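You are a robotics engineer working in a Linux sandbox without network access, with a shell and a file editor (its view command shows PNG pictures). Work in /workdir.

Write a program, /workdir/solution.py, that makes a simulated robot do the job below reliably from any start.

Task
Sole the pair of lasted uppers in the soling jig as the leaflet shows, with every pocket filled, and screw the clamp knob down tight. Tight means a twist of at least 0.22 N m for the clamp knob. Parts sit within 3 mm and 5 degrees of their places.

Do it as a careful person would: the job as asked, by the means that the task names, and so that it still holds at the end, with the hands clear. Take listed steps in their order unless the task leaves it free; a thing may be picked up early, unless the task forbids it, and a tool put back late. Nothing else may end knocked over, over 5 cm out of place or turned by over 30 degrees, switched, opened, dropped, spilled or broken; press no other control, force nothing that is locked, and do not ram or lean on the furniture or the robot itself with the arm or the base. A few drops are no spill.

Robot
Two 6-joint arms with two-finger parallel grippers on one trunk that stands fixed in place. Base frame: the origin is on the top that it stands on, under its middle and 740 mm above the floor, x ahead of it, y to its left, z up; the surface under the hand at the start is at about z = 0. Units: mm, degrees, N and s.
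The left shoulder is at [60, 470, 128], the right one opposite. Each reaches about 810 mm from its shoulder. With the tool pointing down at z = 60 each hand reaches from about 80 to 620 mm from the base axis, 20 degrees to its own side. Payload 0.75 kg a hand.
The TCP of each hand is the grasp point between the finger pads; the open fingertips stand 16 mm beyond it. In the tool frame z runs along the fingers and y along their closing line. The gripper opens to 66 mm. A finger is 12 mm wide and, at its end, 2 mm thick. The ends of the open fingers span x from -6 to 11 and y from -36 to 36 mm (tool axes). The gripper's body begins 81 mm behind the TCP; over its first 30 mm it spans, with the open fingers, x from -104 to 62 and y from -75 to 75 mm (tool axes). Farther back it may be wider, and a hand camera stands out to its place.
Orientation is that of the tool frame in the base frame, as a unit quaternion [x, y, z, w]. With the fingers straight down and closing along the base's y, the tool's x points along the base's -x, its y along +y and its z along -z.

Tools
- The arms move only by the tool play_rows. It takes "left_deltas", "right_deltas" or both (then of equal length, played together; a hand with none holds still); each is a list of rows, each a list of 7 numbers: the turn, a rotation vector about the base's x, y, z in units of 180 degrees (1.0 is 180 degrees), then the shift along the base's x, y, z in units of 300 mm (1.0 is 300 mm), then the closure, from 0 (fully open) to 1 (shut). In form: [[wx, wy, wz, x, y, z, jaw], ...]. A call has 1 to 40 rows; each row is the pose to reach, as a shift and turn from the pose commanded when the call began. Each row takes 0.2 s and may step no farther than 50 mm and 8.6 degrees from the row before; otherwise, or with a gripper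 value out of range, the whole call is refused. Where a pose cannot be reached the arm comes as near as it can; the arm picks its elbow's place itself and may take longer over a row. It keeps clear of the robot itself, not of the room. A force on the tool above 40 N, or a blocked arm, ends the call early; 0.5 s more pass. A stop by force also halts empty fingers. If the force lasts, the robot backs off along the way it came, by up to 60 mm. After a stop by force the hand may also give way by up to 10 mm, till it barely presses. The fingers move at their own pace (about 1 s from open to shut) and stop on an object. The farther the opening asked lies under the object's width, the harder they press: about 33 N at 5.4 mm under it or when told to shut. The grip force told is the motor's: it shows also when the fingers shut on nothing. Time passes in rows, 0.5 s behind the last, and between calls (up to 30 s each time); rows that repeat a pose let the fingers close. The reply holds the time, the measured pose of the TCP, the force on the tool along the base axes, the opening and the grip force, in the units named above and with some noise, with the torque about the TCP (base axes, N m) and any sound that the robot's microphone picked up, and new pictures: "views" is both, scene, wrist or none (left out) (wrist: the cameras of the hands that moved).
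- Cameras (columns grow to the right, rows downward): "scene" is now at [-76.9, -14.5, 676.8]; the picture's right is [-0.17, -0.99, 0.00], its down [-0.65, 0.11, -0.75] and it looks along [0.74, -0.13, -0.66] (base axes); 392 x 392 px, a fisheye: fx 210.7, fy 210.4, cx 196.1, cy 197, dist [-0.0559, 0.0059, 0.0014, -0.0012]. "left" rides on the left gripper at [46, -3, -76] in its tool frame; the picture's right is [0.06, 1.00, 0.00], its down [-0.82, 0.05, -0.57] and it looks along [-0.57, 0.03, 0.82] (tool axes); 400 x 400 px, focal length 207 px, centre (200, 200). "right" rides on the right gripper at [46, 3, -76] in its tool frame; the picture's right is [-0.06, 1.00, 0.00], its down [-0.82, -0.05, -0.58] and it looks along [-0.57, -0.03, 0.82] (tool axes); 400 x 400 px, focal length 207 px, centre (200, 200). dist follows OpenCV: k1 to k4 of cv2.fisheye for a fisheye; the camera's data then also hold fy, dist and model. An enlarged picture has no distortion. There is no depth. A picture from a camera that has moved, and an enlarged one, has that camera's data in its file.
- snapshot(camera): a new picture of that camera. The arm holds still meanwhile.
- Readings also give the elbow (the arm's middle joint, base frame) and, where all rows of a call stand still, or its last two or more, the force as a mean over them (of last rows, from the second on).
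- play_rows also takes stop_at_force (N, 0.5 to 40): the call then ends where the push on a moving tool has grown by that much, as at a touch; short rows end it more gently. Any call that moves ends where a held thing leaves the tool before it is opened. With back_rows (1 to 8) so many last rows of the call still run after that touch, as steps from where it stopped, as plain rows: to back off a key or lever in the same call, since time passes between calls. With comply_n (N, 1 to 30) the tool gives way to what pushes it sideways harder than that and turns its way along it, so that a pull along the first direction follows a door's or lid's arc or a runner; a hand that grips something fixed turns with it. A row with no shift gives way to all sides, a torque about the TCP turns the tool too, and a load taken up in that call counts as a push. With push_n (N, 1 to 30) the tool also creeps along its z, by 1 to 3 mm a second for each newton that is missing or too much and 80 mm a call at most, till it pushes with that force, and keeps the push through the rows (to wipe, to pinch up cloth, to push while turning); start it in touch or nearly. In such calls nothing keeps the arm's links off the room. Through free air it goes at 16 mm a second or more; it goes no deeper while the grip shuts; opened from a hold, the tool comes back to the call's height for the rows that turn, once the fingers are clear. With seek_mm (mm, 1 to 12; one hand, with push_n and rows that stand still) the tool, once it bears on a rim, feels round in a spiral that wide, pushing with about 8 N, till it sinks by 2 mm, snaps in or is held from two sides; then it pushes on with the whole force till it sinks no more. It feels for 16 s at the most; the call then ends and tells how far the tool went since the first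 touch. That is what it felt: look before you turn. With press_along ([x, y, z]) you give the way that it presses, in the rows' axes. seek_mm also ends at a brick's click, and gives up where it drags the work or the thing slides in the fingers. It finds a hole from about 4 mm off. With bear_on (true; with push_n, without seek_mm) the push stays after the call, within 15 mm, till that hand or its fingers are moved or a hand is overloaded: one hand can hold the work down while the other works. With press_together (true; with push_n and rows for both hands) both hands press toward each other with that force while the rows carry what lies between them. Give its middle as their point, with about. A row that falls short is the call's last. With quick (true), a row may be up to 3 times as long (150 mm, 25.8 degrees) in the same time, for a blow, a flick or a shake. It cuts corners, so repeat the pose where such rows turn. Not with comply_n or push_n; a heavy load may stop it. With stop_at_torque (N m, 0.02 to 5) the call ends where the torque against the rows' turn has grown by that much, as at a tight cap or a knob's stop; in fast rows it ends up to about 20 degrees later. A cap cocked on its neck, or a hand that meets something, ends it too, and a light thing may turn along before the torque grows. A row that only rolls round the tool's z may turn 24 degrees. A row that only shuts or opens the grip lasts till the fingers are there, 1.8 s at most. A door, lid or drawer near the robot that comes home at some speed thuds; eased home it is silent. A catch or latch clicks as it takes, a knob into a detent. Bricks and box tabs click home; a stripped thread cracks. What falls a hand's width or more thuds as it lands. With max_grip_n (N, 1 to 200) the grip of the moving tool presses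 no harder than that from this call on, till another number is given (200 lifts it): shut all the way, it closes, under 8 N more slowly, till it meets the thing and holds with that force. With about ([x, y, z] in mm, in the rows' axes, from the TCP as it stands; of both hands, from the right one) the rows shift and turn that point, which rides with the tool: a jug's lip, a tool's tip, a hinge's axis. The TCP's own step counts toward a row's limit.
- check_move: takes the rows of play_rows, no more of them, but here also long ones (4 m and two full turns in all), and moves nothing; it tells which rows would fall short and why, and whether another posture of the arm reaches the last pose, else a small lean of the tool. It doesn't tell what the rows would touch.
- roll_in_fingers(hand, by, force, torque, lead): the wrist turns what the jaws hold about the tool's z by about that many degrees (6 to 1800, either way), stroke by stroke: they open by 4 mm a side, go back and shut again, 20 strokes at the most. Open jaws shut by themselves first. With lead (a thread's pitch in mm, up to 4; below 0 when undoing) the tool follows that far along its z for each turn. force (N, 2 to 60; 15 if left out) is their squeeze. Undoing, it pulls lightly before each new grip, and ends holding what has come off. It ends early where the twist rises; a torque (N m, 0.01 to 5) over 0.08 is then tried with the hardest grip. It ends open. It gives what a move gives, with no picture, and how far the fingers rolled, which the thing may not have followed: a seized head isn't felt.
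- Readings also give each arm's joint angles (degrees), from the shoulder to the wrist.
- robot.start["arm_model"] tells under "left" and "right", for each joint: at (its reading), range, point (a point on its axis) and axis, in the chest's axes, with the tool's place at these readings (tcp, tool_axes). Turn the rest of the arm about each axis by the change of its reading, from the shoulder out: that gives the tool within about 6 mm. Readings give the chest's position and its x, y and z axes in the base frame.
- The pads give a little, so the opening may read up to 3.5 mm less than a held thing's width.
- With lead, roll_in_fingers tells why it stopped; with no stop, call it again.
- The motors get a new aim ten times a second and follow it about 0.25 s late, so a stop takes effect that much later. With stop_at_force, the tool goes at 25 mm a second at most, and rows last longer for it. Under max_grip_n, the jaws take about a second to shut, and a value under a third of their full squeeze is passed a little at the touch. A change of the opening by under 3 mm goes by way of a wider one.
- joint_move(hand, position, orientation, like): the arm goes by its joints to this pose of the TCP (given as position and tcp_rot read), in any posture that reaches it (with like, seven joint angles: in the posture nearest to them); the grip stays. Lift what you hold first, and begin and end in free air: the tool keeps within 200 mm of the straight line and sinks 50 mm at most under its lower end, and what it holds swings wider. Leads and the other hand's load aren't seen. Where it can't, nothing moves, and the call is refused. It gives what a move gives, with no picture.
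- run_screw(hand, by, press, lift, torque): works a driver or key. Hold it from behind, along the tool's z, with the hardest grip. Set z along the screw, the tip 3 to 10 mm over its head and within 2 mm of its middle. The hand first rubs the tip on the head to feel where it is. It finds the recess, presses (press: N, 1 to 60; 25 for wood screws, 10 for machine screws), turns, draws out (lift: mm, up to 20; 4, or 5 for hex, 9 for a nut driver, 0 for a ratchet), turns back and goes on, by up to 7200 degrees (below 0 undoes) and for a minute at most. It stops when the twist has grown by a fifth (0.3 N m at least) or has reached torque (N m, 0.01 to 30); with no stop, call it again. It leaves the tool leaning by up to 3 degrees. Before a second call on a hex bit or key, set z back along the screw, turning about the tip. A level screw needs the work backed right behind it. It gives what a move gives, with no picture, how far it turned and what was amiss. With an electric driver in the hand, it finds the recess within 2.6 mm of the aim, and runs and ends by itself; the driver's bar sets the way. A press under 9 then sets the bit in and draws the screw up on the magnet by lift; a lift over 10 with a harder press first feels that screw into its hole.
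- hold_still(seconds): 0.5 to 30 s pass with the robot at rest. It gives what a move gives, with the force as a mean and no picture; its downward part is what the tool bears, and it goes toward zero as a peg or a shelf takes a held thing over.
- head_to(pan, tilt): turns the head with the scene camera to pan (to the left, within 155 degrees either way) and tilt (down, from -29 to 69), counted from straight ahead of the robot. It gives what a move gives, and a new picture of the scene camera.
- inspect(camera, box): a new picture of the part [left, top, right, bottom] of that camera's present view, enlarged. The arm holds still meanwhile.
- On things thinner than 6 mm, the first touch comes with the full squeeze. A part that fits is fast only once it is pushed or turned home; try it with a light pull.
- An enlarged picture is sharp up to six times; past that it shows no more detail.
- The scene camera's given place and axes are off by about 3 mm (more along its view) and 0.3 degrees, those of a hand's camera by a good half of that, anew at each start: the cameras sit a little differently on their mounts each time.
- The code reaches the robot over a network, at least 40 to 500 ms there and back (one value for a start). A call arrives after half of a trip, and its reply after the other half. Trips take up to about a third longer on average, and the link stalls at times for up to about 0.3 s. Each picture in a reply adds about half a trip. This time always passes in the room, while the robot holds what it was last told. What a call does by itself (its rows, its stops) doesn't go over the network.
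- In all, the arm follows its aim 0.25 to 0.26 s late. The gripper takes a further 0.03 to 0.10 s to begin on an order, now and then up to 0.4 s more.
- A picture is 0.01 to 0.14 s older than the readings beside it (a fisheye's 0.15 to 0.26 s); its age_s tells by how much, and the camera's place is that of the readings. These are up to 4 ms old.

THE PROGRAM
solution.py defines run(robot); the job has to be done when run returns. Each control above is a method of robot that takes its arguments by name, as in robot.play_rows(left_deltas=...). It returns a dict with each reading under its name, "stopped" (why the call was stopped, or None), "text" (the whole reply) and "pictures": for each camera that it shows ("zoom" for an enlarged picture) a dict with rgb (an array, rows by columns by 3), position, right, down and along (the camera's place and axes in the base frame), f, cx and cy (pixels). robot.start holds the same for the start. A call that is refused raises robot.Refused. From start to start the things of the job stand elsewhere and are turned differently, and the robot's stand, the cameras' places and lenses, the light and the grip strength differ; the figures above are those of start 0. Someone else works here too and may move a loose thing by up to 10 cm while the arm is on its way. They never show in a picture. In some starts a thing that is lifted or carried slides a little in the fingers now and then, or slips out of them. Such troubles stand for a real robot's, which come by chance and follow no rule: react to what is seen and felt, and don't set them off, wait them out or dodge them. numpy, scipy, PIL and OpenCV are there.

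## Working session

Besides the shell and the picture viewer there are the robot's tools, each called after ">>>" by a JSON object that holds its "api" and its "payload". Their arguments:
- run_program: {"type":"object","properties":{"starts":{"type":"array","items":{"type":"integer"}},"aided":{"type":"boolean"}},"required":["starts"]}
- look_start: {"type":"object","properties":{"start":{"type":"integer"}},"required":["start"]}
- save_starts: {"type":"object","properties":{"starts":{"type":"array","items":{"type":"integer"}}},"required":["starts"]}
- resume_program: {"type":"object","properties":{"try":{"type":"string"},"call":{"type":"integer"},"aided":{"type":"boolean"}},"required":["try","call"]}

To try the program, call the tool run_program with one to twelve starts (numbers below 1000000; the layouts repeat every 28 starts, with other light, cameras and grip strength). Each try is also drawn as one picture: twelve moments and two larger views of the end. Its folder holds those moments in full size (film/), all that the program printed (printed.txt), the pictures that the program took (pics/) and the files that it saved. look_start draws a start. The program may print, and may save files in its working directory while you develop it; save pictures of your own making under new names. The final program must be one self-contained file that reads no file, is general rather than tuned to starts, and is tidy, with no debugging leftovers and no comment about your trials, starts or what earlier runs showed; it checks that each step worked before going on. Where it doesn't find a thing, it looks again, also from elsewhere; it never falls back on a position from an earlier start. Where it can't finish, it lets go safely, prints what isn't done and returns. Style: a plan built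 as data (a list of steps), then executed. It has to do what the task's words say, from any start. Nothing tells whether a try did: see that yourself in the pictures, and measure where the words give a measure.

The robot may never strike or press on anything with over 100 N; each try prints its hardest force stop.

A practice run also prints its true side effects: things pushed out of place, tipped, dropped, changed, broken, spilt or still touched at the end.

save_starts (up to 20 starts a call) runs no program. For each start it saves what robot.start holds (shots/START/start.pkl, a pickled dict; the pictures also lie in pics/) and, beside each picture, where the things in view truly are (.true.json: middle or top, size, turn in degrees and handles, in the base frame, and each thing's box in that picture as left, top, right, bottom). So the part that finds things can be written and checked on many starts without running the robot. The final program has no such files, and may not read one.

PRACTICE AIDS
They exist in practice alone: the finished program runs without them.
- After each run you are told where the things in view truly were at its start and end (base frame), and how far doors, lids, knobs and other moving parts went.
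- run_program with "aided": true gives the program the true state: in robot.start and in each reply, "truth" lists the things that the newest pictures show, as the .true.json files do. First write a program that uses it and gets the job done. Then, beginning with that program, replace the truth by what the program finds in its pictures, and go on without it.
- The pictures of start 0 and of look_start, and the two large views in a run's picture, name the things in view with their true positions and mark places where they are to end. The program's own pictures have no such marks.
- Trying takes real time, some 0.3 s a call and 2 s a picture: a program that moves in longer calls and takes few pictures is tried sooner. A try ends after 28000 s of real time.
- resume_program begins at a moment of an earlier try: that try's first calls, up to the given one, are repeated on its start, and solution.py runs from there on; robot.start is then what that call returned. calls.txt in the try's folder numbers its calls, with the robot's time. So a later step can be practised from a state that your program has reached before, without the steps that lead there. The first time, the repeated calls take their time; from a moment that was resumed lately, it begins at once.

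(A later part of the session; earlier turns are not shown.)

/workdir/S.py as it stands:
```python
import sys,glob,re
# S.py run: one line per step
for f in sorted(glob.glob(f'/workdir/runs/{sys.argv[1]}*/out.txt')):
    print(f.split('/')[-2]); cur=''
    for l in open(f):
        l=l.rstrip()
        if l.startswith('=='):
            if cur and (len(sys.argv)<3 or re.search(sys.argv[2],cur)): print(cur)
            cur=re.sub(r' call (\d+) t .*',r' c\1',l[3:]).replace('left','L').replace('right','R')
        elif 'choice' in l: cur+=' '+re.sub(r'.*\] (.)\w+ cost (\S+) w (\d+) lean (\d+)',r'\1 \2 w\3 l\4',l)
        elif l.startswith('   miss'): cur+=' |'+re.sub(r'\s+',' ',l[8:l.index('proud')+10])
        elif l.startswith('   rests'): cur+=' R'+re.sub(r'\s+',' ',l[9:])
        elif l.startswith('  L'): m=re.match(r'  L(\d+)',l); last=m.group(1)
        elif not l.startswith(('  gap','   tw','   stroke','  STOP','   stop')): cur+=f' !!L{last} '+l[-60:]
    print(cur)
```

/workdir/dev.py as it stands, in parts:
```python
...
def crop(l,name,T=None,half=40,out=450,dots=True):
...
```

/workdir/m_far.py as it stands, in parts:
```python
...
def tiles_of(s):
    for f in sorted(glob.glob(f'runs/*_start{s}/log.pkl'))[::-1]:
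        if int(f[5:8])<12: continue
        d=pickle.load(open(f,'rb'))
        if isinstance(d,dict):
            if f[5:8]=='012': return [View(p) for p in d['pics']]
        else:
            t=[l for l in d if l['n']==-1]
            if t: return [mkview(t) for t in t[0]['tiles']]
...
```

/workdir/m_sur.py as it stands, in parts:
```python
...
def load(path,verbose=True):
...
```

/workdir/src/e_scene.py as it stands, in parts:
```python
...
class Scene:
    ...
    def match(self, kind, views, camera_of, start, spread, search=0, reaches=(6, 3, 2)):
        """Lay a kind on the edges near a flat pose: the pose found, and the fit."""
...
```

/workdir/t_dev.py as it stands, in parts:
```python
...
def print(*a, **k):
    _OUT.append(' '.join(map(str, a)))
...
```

View /tmp/m.png

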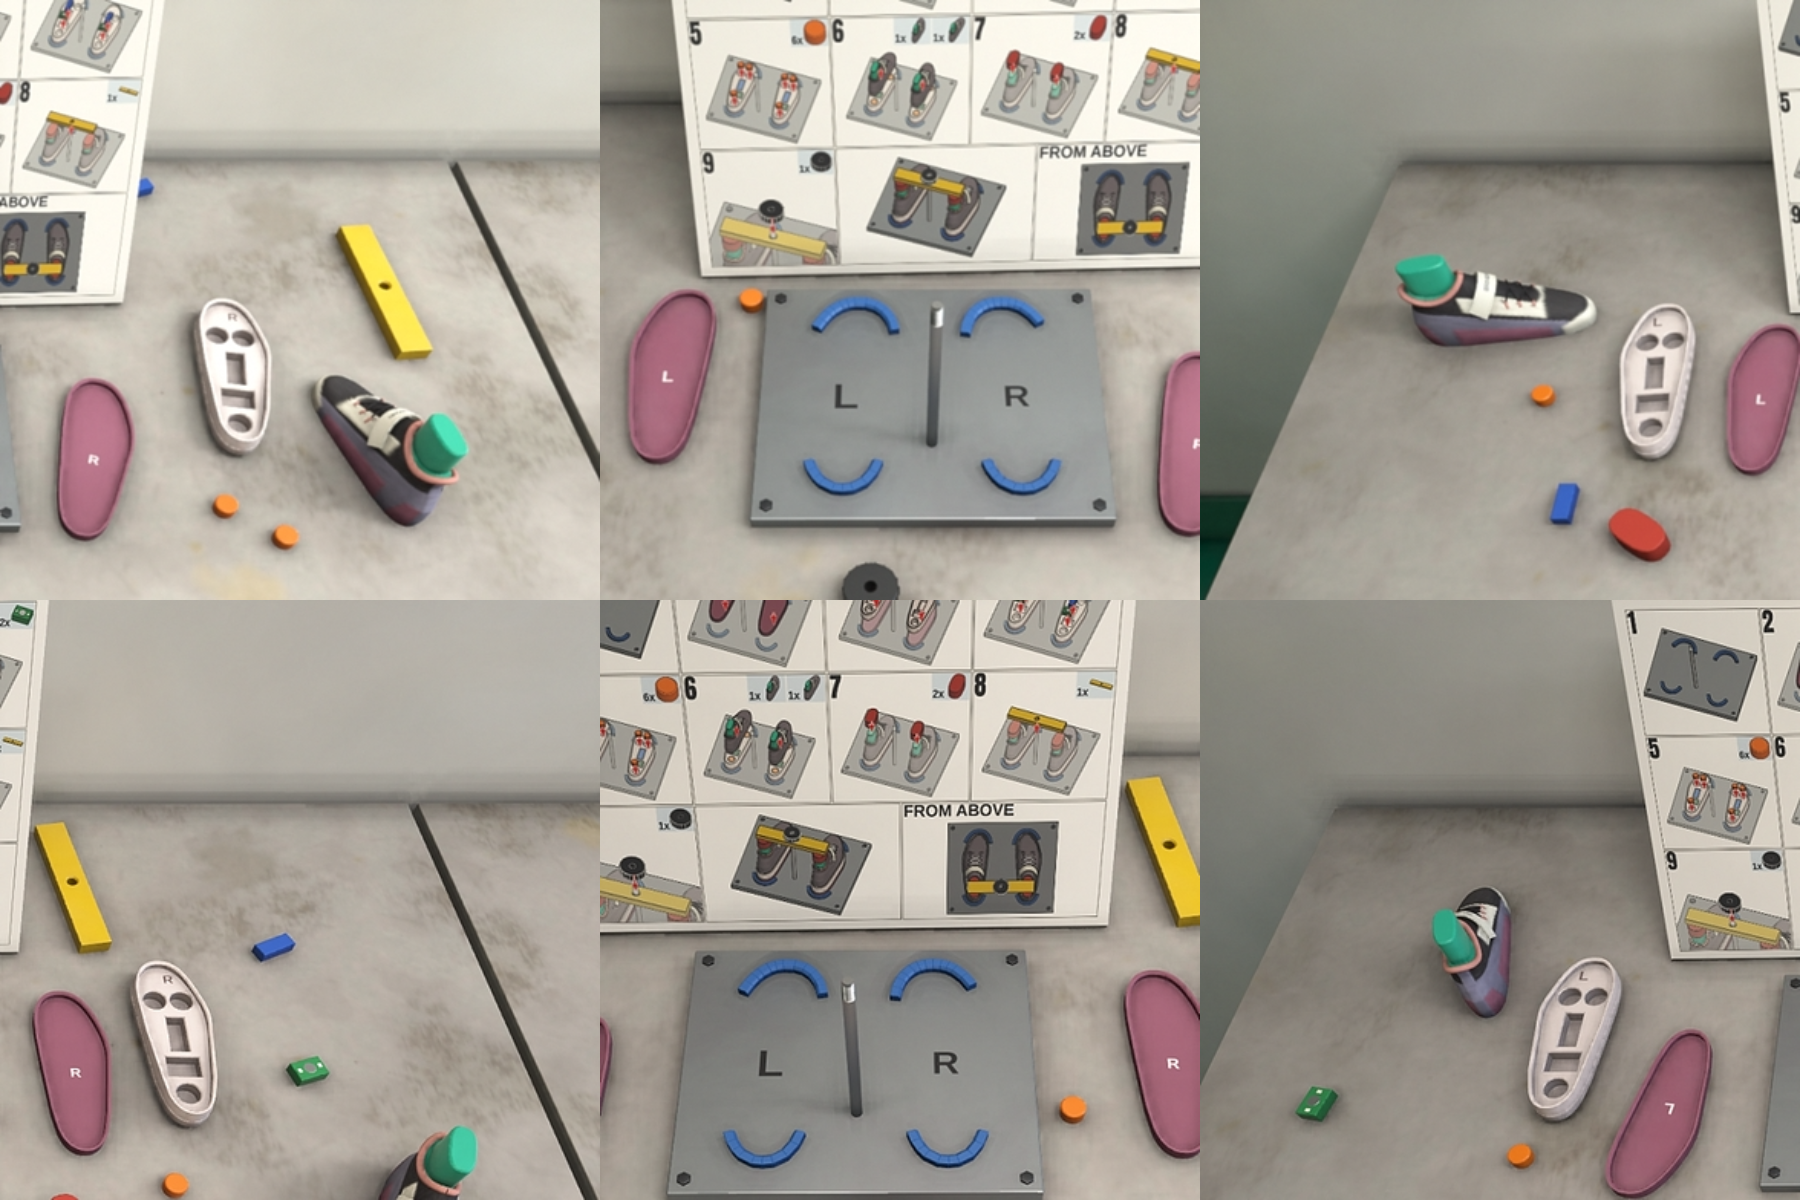

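```bash
cd /workdir && python S.py 021 | python -c "
import sys,re,collections
st=collections.defaultdict(list)
for l in sys.stdin:
    if l.startswith('021'): s=l.strip()[9:]; continue
    n=l.count('|')
    if n:
        k=re.match(r'(.*?) c\d',l).group(1); k2=re.sub(r'(heel|outer|inner) pad','pad',k)
        st[k2].append(n)
for k,v in st.items(): print(k,v)
"; python S.py 021 '\|.*\|' | cut -c1-260
```

```text
L outsole [1, 4, 1, 1, 1, 2, 2, 1, 1, 1]
R outsole [1, 1, 1, 1, 1, 1, 1, 2, 1]
L midsole [2, 1, 1, 1, 1, 1, 4, 1, 1]
R midsole [1, 1, 1, 1, 1, 1, 1, 1, 1]
L arch shank [1, 1, 1, 1, 1, 1, 1, 4, 4]
R arch shank [1, 1, 1, 1, 1, 1, 1, 1]
L heel light [1, 1, 1, 1, 1, 4, 4, 3]
R heel light [1, 1, 1, 1, 1, 4, 1, 1]
L pad [1, 1, 1, 1, 1, 2, 1, 1, 1, 1, 1, 1, 1, 1, 1, 1, 1, 2, 1, 1, 1, 1, 1, 1]
R pad [1, 1, 1, 1, 1, 1, 1, 1, 1, 1, 1, 1, 1, 1, 1, 1, 1, 1, 1, 1, 1, 1, 1, 1]
L upper [1, 4, 1, 1, 1, 2, 4, 2]
R upper [1, 1, 1, 1, 1, 1, 1, 1]
L cap [2, 4, 1, 1, 1, 1, 4, 1]
R cap [1, 1, 1, 2, 1, 1, 1, 1]
press bar [1, 1, 1, 1, 1]
clamp knob [1, 1, 1, 1, 3]
021_start1
L midsole c67 l 3.1 w56 l0 |[ 1.2 -0. 1. -0.7 -1.3 -0.1] proud 3.0  |[ 0.1 -1.7 -1. -0.5 -0.2 -0.1] proud -0.5 R[-0.3 -0.6 -0.5 0.1 -0.3 -0.2]
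R arch shank c163 !!L44 right arch shank: no arch shank is in sight !!L44 pper, left cap, right cap, press bar, clamp knob, tightening !!L44 END calls 163 t 308.0 real 444
021_start10
L outsole c49 l 2.7 w56 l6 |[ 0.4 -0.7 1.9 -0.6 -2.3 -0. ] proud 5.3  |[ 0.2 -0.7 1.8 -0.2 -2.2 -0.2] proud 4.9  |[ 2. -1.1 2.5 -1. -2.6 0.1] proud 6.4  |[-1.3 0.2 1.7 -0.5 -0.6 0.6] proud 2.7  R[-0.5 0.7 0.1 0.2 -1.1 0.1]
R outsole c157 r 2.7 w56 l6 !!L36  after the stop); the commanded pose is now the measured one !!L36 pper, left cap, right cap, press bar, clamp knob, tightening !!L36 END calls 167 t 325.7 real 460
021_start12
L cap c321 l 3.6 w28 l0 |[ 1.8 -1.5 4.8 0.9 0.5 -0.5] proud 5.1  |[ 0.3 -0.1 0.5 0.1 -0.1 0.6] proud 0.6  R[ 0. 0. 0.5 -0.6 -0.6 0.2]
tightening c399 !!L189   wrench right 0.0 !!L216    tight 136.7 !!L216 END calls 484 t 1195.7 real 1546
021_start2
L inner pad c213 l 4.1 w18 l6 |[-1.5 -1.2 9.1 -0.8 0.7 -0.2] proud 3.2  |[-0.7 0. 7.7 -0.2 0.3 -0.6] proud 1.7  R[ 0.2 -0.3 2.6 0.5 -0.1 0.1]
L upper c292 l 2.6 w18 l0 |[-2.4 0.1 4.4 -0.1 0.9 0.5] proud 5.6  |[-2.3 0.5 4.4 0.4 0.9 0.5] proud 5.6  |[ 2.4 0. 3.6 -0.8 -1.5 -0.2] proud 5.7  |[-2.9 0.6 4.3 -0.1 1.3 0.8] proud 6.0  R[-2.6 -0.1 4.1 -0.4 1.5 0.2]
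L cap c342 l 3.5 w28 l0 |[-0.4 0.3 5.3 1.1 -0.5 -0. ] proud 5.6  |[ 4.3 0.6 9.5 0.9 0.7 -0.1] proud 10.0 |[ 0. 1. 5.6 1. -0.9 -0.3] proud 6.1  |[ 1.7 0.6 5.7 0.9 -0.8 -0.2] proud 6.2  R[ 0.7 -0.4 5.9 0. -1.1 0. ]
tightening c431 !!L222   wrench right 0.0 !!L258    tight 137.1 !!L258 END calls 606 t 1498.6 real 2090
021_start3
press bar c396 !!L176 press bar: the press bar cannot be reached !!L176 Not done: press bar, clamp knob, tightening !!L176 END calls 396 t 901.9 real 1183
021_start4
L outsole c30 l 2.6 w56 l6 |[ 0.7 -0.9 0.9 -0.7 -2.1 -0.1] proud 4.1  |[ 0.1 -0.5 0.5 -0.2 -1.6 0.3] proud 2.8  R[-0.3 -0.3 -0.7 1. -2.3 0.4]
R cap c368 r 3.4 w28 l0 |[ 0.8 -0.6 3.6 -0.5 0.8 0.4] proud 3.9  |[-0.1 -0.3 0.6 -0.6 -0.5 0.1] proud 0.9  R[ 0.2 -0.4 -0. 0.2 0. 0.2]
press bar c427 !!L188 press bar: the press bar cannot be reached !!L188 Not done: press bar, clamp knob, tightening !!L188 END calls 427 t 1020.0 real 1346
021_start6
L outsole c30 l 3.2 w56 l0 |[ 0.5 -0.8 2. -0.4 -2.5 0.1] proud 5.5  |[-0.1 -0.4 1. -0. -1.3 -0.1] proud 2.9  R[-0.4 0.6 0.2 1.1 -1.4 -0.4]
press bar c428 !!L210 press bar: the press bar cannot be reached !!L210 Not done: press bar, clamp knob, tightening !!L210 END calls 428 t 937.5 real 1292
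021_start7
L midsole c69 l 2.6 w56 l6 |[-0.5 -0.2 0.9 -0.4 -1.5 0.3] proud 3.1  |[ 0.2 0.2 1.2 -0.4 -1.7 -0.2] proud 3.5  |[ 3.6 -1. 2. -0.8 -2.2 0.1] proud 5.2  |[-0.6 -0.2 -0.6 -0.4 -0.3 0.3] proud -0.0 R[-0.2 -0. -0.2 -0. -0.2 0.3]
L heel light c152 r 12.4 w26 l28 |[-0.4 -0.7 9.3 -0.4 0.4 -0.1] proud 3.3  |[-0.6 -0.9 9.5 -0.4 0.3 0.3] proud 3.5  |[-0.5 -0.5 10.2 -0.2 -0. 0.1] proud 4.2  |[ 0.2 -0.2 10.9 -0.2 0.6 -0.1] proud 4.9  R[ 0.1 0.3 6. -0.4 0.5 0.3]
R heel light c193 l 14.3 w18 l6 |[-0.6 1.1 9.7 -0.7 0.4 0.7] proud 3.8  |[-1.3 -0.7 9.8 -0.6 0.4 0.4] proud 3.9  |[-1.1 1.2 9.8 -0.1 0.6 -0.3] proud 3.8  |[ 0.2 -0.2 10.2 -0.3 0.5 0.4] proud 4.3  R[ 0.1 -0. 1.9 0.6 0.3 0.2]
L inner pad c275 l 3.7 w18 l6 |[-2.2 -4.5 10. -0.5 0.3 -0. ] proud 4.0  |[ 0.1 -0.3 7.1 -0.2 -0.3 -0.2] proud 1.1  R[0.1 0. 1.4 0. 0.1 0. ]
L upper c352 l 2.3 w18 l0 |[ 3.4 -0.9 3.5 -0.6 -2.5 -0.3] proud 6.8  |[-1.1 -0. 0.3 -0.4 -0.5 0.1] proud 1.1  R[-0.2 -0.2 -0.6 -0.9 -0.4 0.4]
tightening c490 !!L257   wrench left 0.0 !!L284    tight 137.6 !!L284 END calls 574 t 1375.3 real 1818
021_start8
R outsole c47 r 2.9 w56 l0 |[ 0.4 1.7 2.9 0.3 -0.8 -0.3] proud 4.1  |[ 0.4 -0.2 1. 0.1 -1.2 0.1] proud 2.7  R[ 0. -0.2 -0.2 -1.7 -1.6 -0. ]
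L arch shank c117 l 3.1 w34 l6 |[-0.6 -0.4 9.6 -0.3 -0.3 -0.1] proud 3.6  |[ 0.3 -0.5 10.9 -2.6 -0.5 -0.1] proud 5.2  |[ 0.6 -0.6 10.6 -2.1 0. -0.1] proud 4.8  |[-0.7 -0.5 10.8 -2.5 -0.4 0.1] proud 5.1  R[ 0.2 -0.1 2.1 0.6 0.5 0.1]
L heel light c166 l 3.6 w18 l12 |[-0.2 -0.9 9.9 -1.8 -0.3 0.4] proud 4.2  |[-0.5 -1.3 9.9 -0.6 -0.3 0.3] proud 4.0  |[-0.5 -1.4 10.8 -1.3 -0. -0.1] proud 5.0  |[-0.9 -1.6 11.7 -1.4 -0. 0.8] proud 5.9  R[-0. -0.1 1. 0. -0.1 0.1]
L upper c326 l 2.5 w18 l0 |[ 2.3 0.1 6.6 -1.2 -1.3 -0.4] proud 8.6  |[ 1.2 0.4 4.3 -0.5 -2.8 0.4] proud 8.1  |[ 1.8 -0.1 4.7 -0.5 -2.2 0.1] proud 7.7  |[-3.2 -1.3 9. -1.4 -0.6 -0.3] proud 10.3 R[ 0. 0.8 2.8 -8.4 -1.6 -0.7]
L cap c376 l 3.5 w28 l0 |[ 3. -1.3 8.9 0.9 0.6 0.4] proud 9.3  |[ 1.7 0.9 8.2 1.2 0.5 -0.1] proud 8.6  |[ 0.7 2. 8.1 1.1 0.1 -0.2] proud 8.4  |[1.6 1.9 7.8 1.2 0.1 0.3] proud 8.1  R[ 0.6 -0.5 1.3 -4.4 2.9 -1.4]
tightening c464 !!L279   wrench right 0.0 !!L306    tight 136.6 !!L306 END calls 550 t 1381.4 real 1873
021_start9
L arch shank c100 l 3.8 w34 l6 |[ 4.3 -4.9 11.5 -0. -0.8 0.1] proud 5.7  |[ 0.4 -0.6 10.5 -2.1 0.3 -0.1] proud 4.7  |[ 0.4 -0.7 10.6 -2.2 -0.4 -0.2] proud 4.9  |[-0.8 -0.9 11.2 -2.4 -0.5 0.2] proud 5.5  R[-0.3 -0.3 2.8 1. -0.5 0.3]
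L heel light c148 l 3.5 w18 l12 |[ 0.8 -1.5 8.6 -3.9 -0.3 0.4] proud 3.4  |[ 0.3 -1.3 8.9 -1.3 0. -0.3] proud 3.1  |[ 0.8 -1.1 8.8 -0.6 -0.2 -0.1] proud 2.9  R[-0.2 -0.2 1.1 0.7 -0.5 0.6]
L upper c305 l 2.6 w18 l0 |[ 1.1 0.2 2.2 -0.2 -1.1 0.1] proud 3.7  |[ 0.4 0.5 -0.4 -0.1 -0.2 0.5] proud -0.1 R[ 0.4 0.9 0.1 -0.2 -0.4 1.1]
clamp knob c405 r 2.8 w36 l6 |[-1.2 1.5 7.5 -0.1 -1.2 0.7] proud 7.8  |[-0.8 -4. 10.8 -0.3 -1.4 0. ] proud 11.2 |[ 1.6 -0.4 0.6 -0.2 -1.4 -0.5] proud 1.1  R[-0. -0.2 1.3 0.2 0.6 0.1]
tightening c433 !!L248   wrench right 0.0 !!L275    tight 136.3 !!L275 END calls 518 t 1500.3 real 1958
```

```bash
cd /workdir && for s in 2 8; do awk '/== left inner pad/,/== right heel pad/' runs/021_start$s/out.txt | cut -c1-130 | tail -5;  awk '/== left upper/,/== right upper/' runs/021_start$s/out.txt | cut -c1-150; done; cat > R.py <<'E'
# R.py run n n ...: raw pictures, optional crop "c=x0,y0,x1,y1"
import sys,glob,pickle,cv2,numpy as np
ims=[];crop=None
for a in sys.argv[1:]:
    if a.startswith('c='): crop=list(map(int,a[2:].split(','))); continue
    if '_' in a: L={l['n']:l for l in pickle.load(open(glob.glob(f'/workdir/runs/{a}')[0]+'/log.pkl','rb'))}; continue
    for n in range(int(a.split('-')[0]),int(a.split('-')[-1])+1):
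        im=L[n]['view']['rgb'][...,::-1]
        if crop: im=im[crop[1]:crop[3],crop[0]:crop[2]]
        im=cv2.resize(im,(560,560),interpolation=cv2.INTER_CUBIC); cv2.putText(im,str(n),(3,16),0,.6,(0,255,255)); ims.append(im)
cols=min(3,len(ims))
while len(ims)%cols: ims.append(np.zeros_like(ims[0]))
cv2.imwrite('/tmp/m.png',np.vstack([np.hstack(ims[i:i+cols]) for i in range(0,len(ims),cols)]))
E
```

```text
   miss [-0.7  0.   7.7 -0.2  0.3 -0.6] proud 1.7 [-15.4  14.4   0.6]
  gap 22.9 -> 22.6 0.7N z 47.9 F [ 4.69 -3.89  8.57]
  L102 hion pad 13:0.78/38 sur 2.3 arm [-0.1  0.1  0.2] own [ 0.2 -0.3  2.6  0.5 -0.1  0.1]
   rests [ 0.2 -0.3  2.6  0.5 -0.1  0.1]
== right heel pad call 234 t 470
== left upper call 292 t 596
  choice lasted left upper 14 [532. 420.] left cost 2.6 w 18 lean 0 
  L135 ft upper 14:0.66/131 sur 0.4 arm [0.  0.  0.2] own [-0.2 -0.1  0.  -0.  -0.  -0.6]
  L136 ft upper 14:0.66/131 sur 0.4 arm [0.  0.  0.2] own [-0.2 -0.1  0.  -0.  -0.  -0.6]
  L137 ft upper 14:0.66/131 sur 0.4 arm [0.  0.  0.2] own [-0.2 -0.1  0.  -0.  -0.  -0.6]
  L138 ft upper 14:0.78/148 sur 0.9 arm [ 0.  -0.   0.3] own [-0.5  0.   0.  -0.  -0.   0.1]
  gap 0.0 -> 17.7 29.0N z 84.5 F [ 6.27 -0.95  6.6 ]
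  L139 ft upper 14:0.71/143 t midsole 2:0.00/0 sur 4.7 arm [ 1.7 -0.1 -0.3] own [ 0.3  0.3 -1.4 -0.9  0.7  0.2]
  L140 ft upper 14:0.71/143 t midsole 2:0.00/0 sur 4.7 arm [ 1.7 -0.1 -0.3] own [ 0.3  0.3 -1.4 -0.9  0.7  0.2]
  L141 ft upper 14:0.71/143 t midsole 2:0.00/0 sur 4.7 arm [ 1.7 -0.1 -0.3] own [ 0.3  0.3 -1.4 -0.9  0.7  0.2]
  L142 ft upper 14:0.71/140 t midsole 2:0.31/12 sur 1.8 arm [0.3 0.  0. ] own [ 0.  -0.  -0.1  0.1 -0.1 -0.4]
  L143 ft upper 14:0.71/139 t midsole 2:0.33/11 sur 1.8 arm [0.3 0.  0. ] own [ 0.   0.  -0.1  0.1 -0.1 -0.4]
  L144 ft upper 14:0.71/139 t midsole 2:0.33/11 sur 1.8 arm [0.3 0.  0. ] own [ 0.   0.  -0.1  0.1 -0.1 -0.4]
  L145 ft upper 14:0.68/143 t midsole 2:0.27/42 sur 2.8 arm [ 0.2 -0.2 -0. ] own [-0.4 -0.   0.1  0.7 -1.5 -0.4]
  L146 ft upper 14:0.68/144 t midsole 2:0.28/41 sur 2.9 arm [ 0.2 -0.2 -0. ] own [-0.4 -0.   0.1  0.7 -1.6 -0.4]
  L147 ft upper 14:0.68/144 t midsole 2:0.28/41 sur 2.9 arm [ 0.2 -0.2 -0. ] own [-0.4 -0.   0.1  0.7 -1.6 -0.4]
   miss [-2.4  0.1  4.4 -0.1  0.9  0.5] proud 5.6 [-9.  13.2  3.7]
  L148 ft upper 14:0.69/145 t midsole 2:0.20/22 sur 1.6 arm [ 0.2 -0.   0. ] own [ 0.1 -0.  -0.1  0.1 -0.4  0.1]
  L149 ft upper 14:0.70/145 t midsole 2:0.19/23 sur 1.6 arm [ 0.2 -0.   0. ] own [ 0.1 -0.  -0.1  0.1 -0.4  0.1]
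  L150 ft upper 14:0.70/145 t midsole 2:0.19/23 sur 1.6 arm [ 0.2 -0.   0. ] own [ 0.1 -0.  -0.1  0.1 -0.4  0.1]
  L151 ft upper 14:0.69/146 t midsole 2:0.34/42 sur 3.1 arm [ 0.1 -0.1 -0. ] own [-0.4 -0.2  0.   1.1 -1.9 -0.5]
  L152 ft upper 14:0.69/148 t midsole 2:0.34/43 sur 3.1 arm [ 0.1 -0.1 -0. ] own [-0.4 -0.2  0.   1.2 -1.8 -0.6]
  L153 ft upper 14:0.69/148 t midsole 2:0.34/43 sur 3.1 arm [ 0.1 -0.1 -0. ] own [-0.4 -0.2  0.   1.2 -1.8 -0.6]
   miss [-2.3  0.5  4.4  0.4  0.9  0.5] proud 5.6 [-3.7  6.2  5.3]
  L154 ft upper 14:0.68/147 t midsole 2:0.30/38 sur 1.4 arm [0.  0.1 0.1] own [ 0.1 -0.  -0.1  0.3 -0.5  0. ]
  L155 ft upper 14:0.68/147 t midsole 2:0.30/38 sur 1.4 arm [0.  0.1 0.1] own [ 0.1 -0.  -0.1  0.3 -0.5  0. ]
  L156 ft upper 14:0.68/147 t midsole 2:0.30/38 sur 1.4 arm [0.  0.1 0.1] own [ 0.1 -0.  -0.1  0.3 -0.5  0. ]
  L157 ft upper 14:0.69/147 t midsole 2:0.46/46 sur 2.2 arm [ 0.2 -0.2 -0. ] own [ 0.4  0.  -0.3 -0.4  0.9 -0.1]
  L158 ft upper 14:0.69/147 t midsole 2:0.46/46 sur 2.2 arm [ 0.2 -0.2 -0. ] own [ 0.4  0.  -0.3 -0.4  0.9 -0.1]
  L159 ft upper 14:0.69/147 t midsole 2:0.46/46 sur 2.2 arm [ 0.2 -0.2 -0. ] own [ 0.4  0.  -0.3 -0.4  0.9 -0.1]
   miss [ 2.4  0.   3.6 -0.8 -1.5 -0.2] proud 5.7 [-11.1  13.9   0.9]
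  L160 ft upper 14:0.72/147 t midsole 2:0.11/14 sur 1.9 arm [ 0.3 -0.   0. ] own [ 0.1  0.  -0.1 -0.4  0.6 -0.2]
  L161 ft upper 14:0.71/150 t midsole 2:0.11/14 sur 1.9 arm [ 0.3 -0.   0. ] own [ 0.1  0.  -0.1 -0.4  0.6 -0.1]
  L162 ft upper 14:0.71/150 t midsole 2:0.11/14 sur 1.9 arm [ 0.3 -0.   0. ] own [ 0.1  0.  -0.1 -0.4  0.6 -0.1]
  L163 ft upper 14:0.68/150 t midsole 2:0.39/45 sur 3.3 arm [0.1 0.  0. ] own [-0.7 -0.   0.2  0.9 -1.9 -0.1]
  L164 ft upper 14:0.68/151 t midsole 2:0.38/46 sur 3.3 arm [0.1 0.  0. ] own [-0.7 -0.   0.2  0.9 -1.9 -0.1]
  L165 ft upper 14:0.68/151 t midsole 2:0.38/46 sur 3.3 arm [0.1 0.  0. ] own [-0.7 -0.   0.2  0.9 -1.9 -0.1]
   miss [-2.9  0.6  4.3 -0.1  1.3  0.8] proud 6.0 [-9.8 14.6  2.7]
  gap 23.5 -> 23.5 0.0N z 114.1 F [-4.47  6.91  0.82]
  L166 ft upper 14:0.79/166 sur 8.0 arm [-1.8  0.3 -0.4] own [-2.6 -0.1  4.1 -0.4  1.5  0.2]
   rests [-2.6 -0.1  4.1 -0.4  1.5  0.2]
== right upper call 324 t 703
  L138 hion pad 10:0.52/32 sur 4.8 arm [-0.2  0.7 -0.6] own [ 0.1 -0.5  2.8  0.4 -0.4  0. ]
  L139 hion pad 10:0.52/32 sur 4.8 arm [-0.2  0.7 -0.6] own [ 0.1 -0.5  2.8  0.4 -0.4  0. ]
  L140 hion pad 10:0.01/47 sur 4.6 arm [-0.2  0.7 -0.6] own [ 0.   0.2  0.1 -0.   0.   0. ]
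   rests [ 0.1 -0.5  2.8  0.4 -0.4  0. ]
== right heel pad call 272 t 519
== left upper call 326 t 638
  choice lasted left upper 14 [476. 366.] left cost 2.5 w 18 lean 0 
  L173 ft upper 14:0.57/171 sur 0.9 arm [ 0.  -0.1 -0.1] own [ 0.1  2.4 -0.  -0.   0.   0.7]
  L174 ft upper 14:0.57/171 sur 0.9 arm [ 0.  -0.1 -0.1] own [ 0.1  2.4 -0.  -0.   0.   0.7]
  L175 ft upper 14:0.57/171 sur 0.9 arm [ 0.  -0.1 -0.1] own [ 0.1  2.4 -0.  -0.   0.   0.7]
  L176 ft upper 14:0.55/194 sur 1.0 arm [ 0.   0.  -0.2] own [ 0.7 -0.3 -0.  -0.   0.   0.1]
  L177 ft upper 14:0.56/193 sur 1.0 arm [ 0.   0.  -0.2] own [ 0.7 -0.3 -0.  -0.   0.   0.1]
  L178 ft upper 14:0.56/193 sur 1.0 arm [ 0.   0.  -0.2] own [ 0.7 -0.3 -0.  -0.   0.   0.1]
  gap 0.0 -> 17.5 32.6N z 83.0 F [-2.29  1.4   3.37]
  L179 ft upper 14:0.64/140 t midsole 2:0.61/31 sur 2.5 arm [ 0.2 -0.7 -0.3] own [-0.4  0.1 -1.5 -0.9  0.  -0. ]
  L180 ft upper 14:0.64/140 t midsole 2:0.61/31 sur 2.5 arm [ 0.2 -0.7 -0.3] own [-0.4  0.1 -1.5 -0.9  0.  -0. ]
  L181 ft upper 14:0.64/140 t midsole 2:0.61/31 sur 2.5 arm [ 0.2 -0.7 -0.3] own [-0.4  0.1 -1.5 -0.9  0.  -0. ]
  L182 ft upper 14:0.61/142 t midsole 2:0.46/43 sur 1.7 arm [-0.1 -0.1 -0.3] own [ 0.1 -0.1 -0.2  0.1  0.3 -0.1]
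  L183 ft upper 14:0.61/141 t midsole 2:0.45/43 sur 1.7 arm [-0.1 -0.1 -0.3] own [ 0.  -0.1 -0.2  0.2  0.3 -0.1]
  L184 ft upper 14:0.61/141 t midsole 2:0.45/43 sur 1.7 arm [-0.1 -0.1 -0.3] own [ 0.  -0.1 -0.2  0.2  0.3 -0.1]
  L185 ft upper 14:0.60/142 t midsole 2:0.46/65 sur 2.2 arm [0.3 0.  0.2] own [ 0.   0.  -0.1  0.1 -0.4 -0. ]
  L186 ft upper 14:0.60/142 t midsole 2:0.46/65 sur 2.2 arm [0.3 0.  0.2] own [ 0.   0.  -0.1  0.1 -0.4 -0. ]
  L187 ft upper 14:0.60/142 t midsole 2:0.46/65 sur 2.2 arm [0.3 0.  0.2] own [ 0.   0.  -0.1  0.1 -0.4 -0. ]
   miss [ 2.3  0.1  6.6 -1.2 -1.3 -0.4] proud 8.6 [-5.9  7.2 -4. ]
  L188 ft upper 14:0.66/144 t midsole 2:0.56/38 sur 1.1 arm [ 0.  -0.1 -0. ] own [-0.   0.   0.  -0.2  0.   0.1]
  L189 ft upper 14:0.65/143 t midsole 2:0.56/38 sur 1.1 arm [ 0.  -0.1 -0. ] own [-0.   0.   0.  -0.2  0.   0.1]
  L190 ft upper 14:0.65/143 t midsole 2:0.56/38 sur 1.1 arm [ 0.  -0.1 -0. ] own [-0.   0.   0.  -0.2  0.   0.1]
  L191 ft upper 14:0.55/142 t midsole 2:0.28/50 sur 4.4 arm [-0.3  0.2 -0. ] own [-0.2 -0.1 -0.7 -0.4 -2.3 -0.4]
  L192 ft upper 14:0.57/142 t midsole 2:0.30/52 sur 4.6 arm [-0.3  0.2 -0. ] own [-0.2 -0.  -0.1 -0.  -2.7 -0.5]
  L193 ft upper 14:0.57/142 t midsole 2:0.30/52 sur 4.6 arm [-0.3  0.2 -0. ] own [-0.2 -0.  -0.1 -0.  -2.7 -0.5]
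   miss [ 1.2  0.4  4.3 -0.5 -2.8  0.4] proud 8.1 [-12.5  16.1   1.6]
  L194 ft upper 14:0.68/141 t midsole 2:0.43/39 sur 2.2 arm [ 0.4 -0.3 -0.1] own [ 0.   0.1  0.   0.4 -0.3 -0.3]
  L195 ft upper 14:0.68/141 t midsole 2:0.43/39 sur 2.2 arm [ 0.4 -0.3 -0.1] own [ 0.   0.1  0.   0.4 -0.2 -0.3]
  L196 ft upper 14:0.68/141 t midsole 2:0.43/39 sur 2.2 arm [ 0.4 -0.3 -0.1] own [ 0.   0.1  0.   0.4 -0.2 -0.3]
  L197 ft upper 14:0.56/140 t midsole 2:0.28/51 sur 4.0 arm [-0.2  0.   0. ] own [-0.4  0.  -1.1  0.2 -1.9 -0.3]
  L198 ft upper 14:0.55/142 t midsole 2:0.28/51 sur 4.0 arm [-0.2 -0.  -0. ] own [-0.4 -0.  -1.1  0.2 -1.9 -0.4]
  L199 ft upper 14:0.55/142 t midsole 2:0.28/51 sur 4.0 arm [-0.2 -0.  -0. ] own [-0.4 -0.  -1.1  0.2 -1.9 -0.4]
   miss [ 1.8 -0.1  4.7 -0.5 -2.2  0.1] proud 7.7 [-13.3  18.6   1.6]
  L200 ft upper 14:0.59/145 t midsole 2:0.30/30 sur 1.0 arm [ 0.1  0.  -0.1] own [ 0.2  0.  -0.2 -0.  -0.2 -0.1]
  L201 ft upper 14:0.59/148 t midsole 2:0.29/29 sur 1.1 arm [ 0.1  0.  -0.1] own [ 0.2  0.  -0.2 -0.  -0.3 -0.1]
  L202 ft upper 14:0.59/148 t midsole 2:0.29/29 sur 1.1 arm [ 0.1  0.  -0.1] own [ 0.2  0.  -0.2 -0.  -0.3 -0.1]
  L203 ft upper 14:0.60/145 t midsole 2:0.16/24 sur 1.9 arm [-0.2 -0.2 -0.1] own [ 0.1 -0.1 -0.   0.2 -0.  -0.1]
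  L204 ft upper 14:0.60/145 t midsole 2:0.16/24 sur 1.9 arm [-0.2 -0.2 -0.1] own [ 0.1 -0.1 -0.   0.2 -0.  -0.1]
  L205 ft upper 14:0.60/145 t midsole 2:0.16/24 sur 1.9 arm [-0.2 -0.2 -0.1] own [ 0.1 -0.1 -0.   0.2 -0.  -0.1]
   miss [-3.2 -1.3  9.  -1.4 -0.6 -0.3] proud 10.3 [-7.9 10.8 -7.1]
  gap 23.5 -> 23.5 0.4N z 124.2 F [-6.73  9.3  -4.55]
  L206 ft upper 14:0.37/133 sur 3.1 arm [ 0.  -0.3  0. ] own [ 0.1 -0.2  5.2 -2.5  1.   1.3]
  L207 ft upper 14:0.72/113 sur 4.9 arm [ 0.  -0.3  0. ] own [ 0.   0.8  2.8 -8.4 -1.6 -0.7]
   rests [ 0.   0.8  2.8 -8.4 -1.6 -0.7]
== right upper call 356 t 742
```

```bash
cd /workdir && python R.py 021_start2 102 139 145 166 021_start8 140 179 185 191 207
```

```text
(no output)
```

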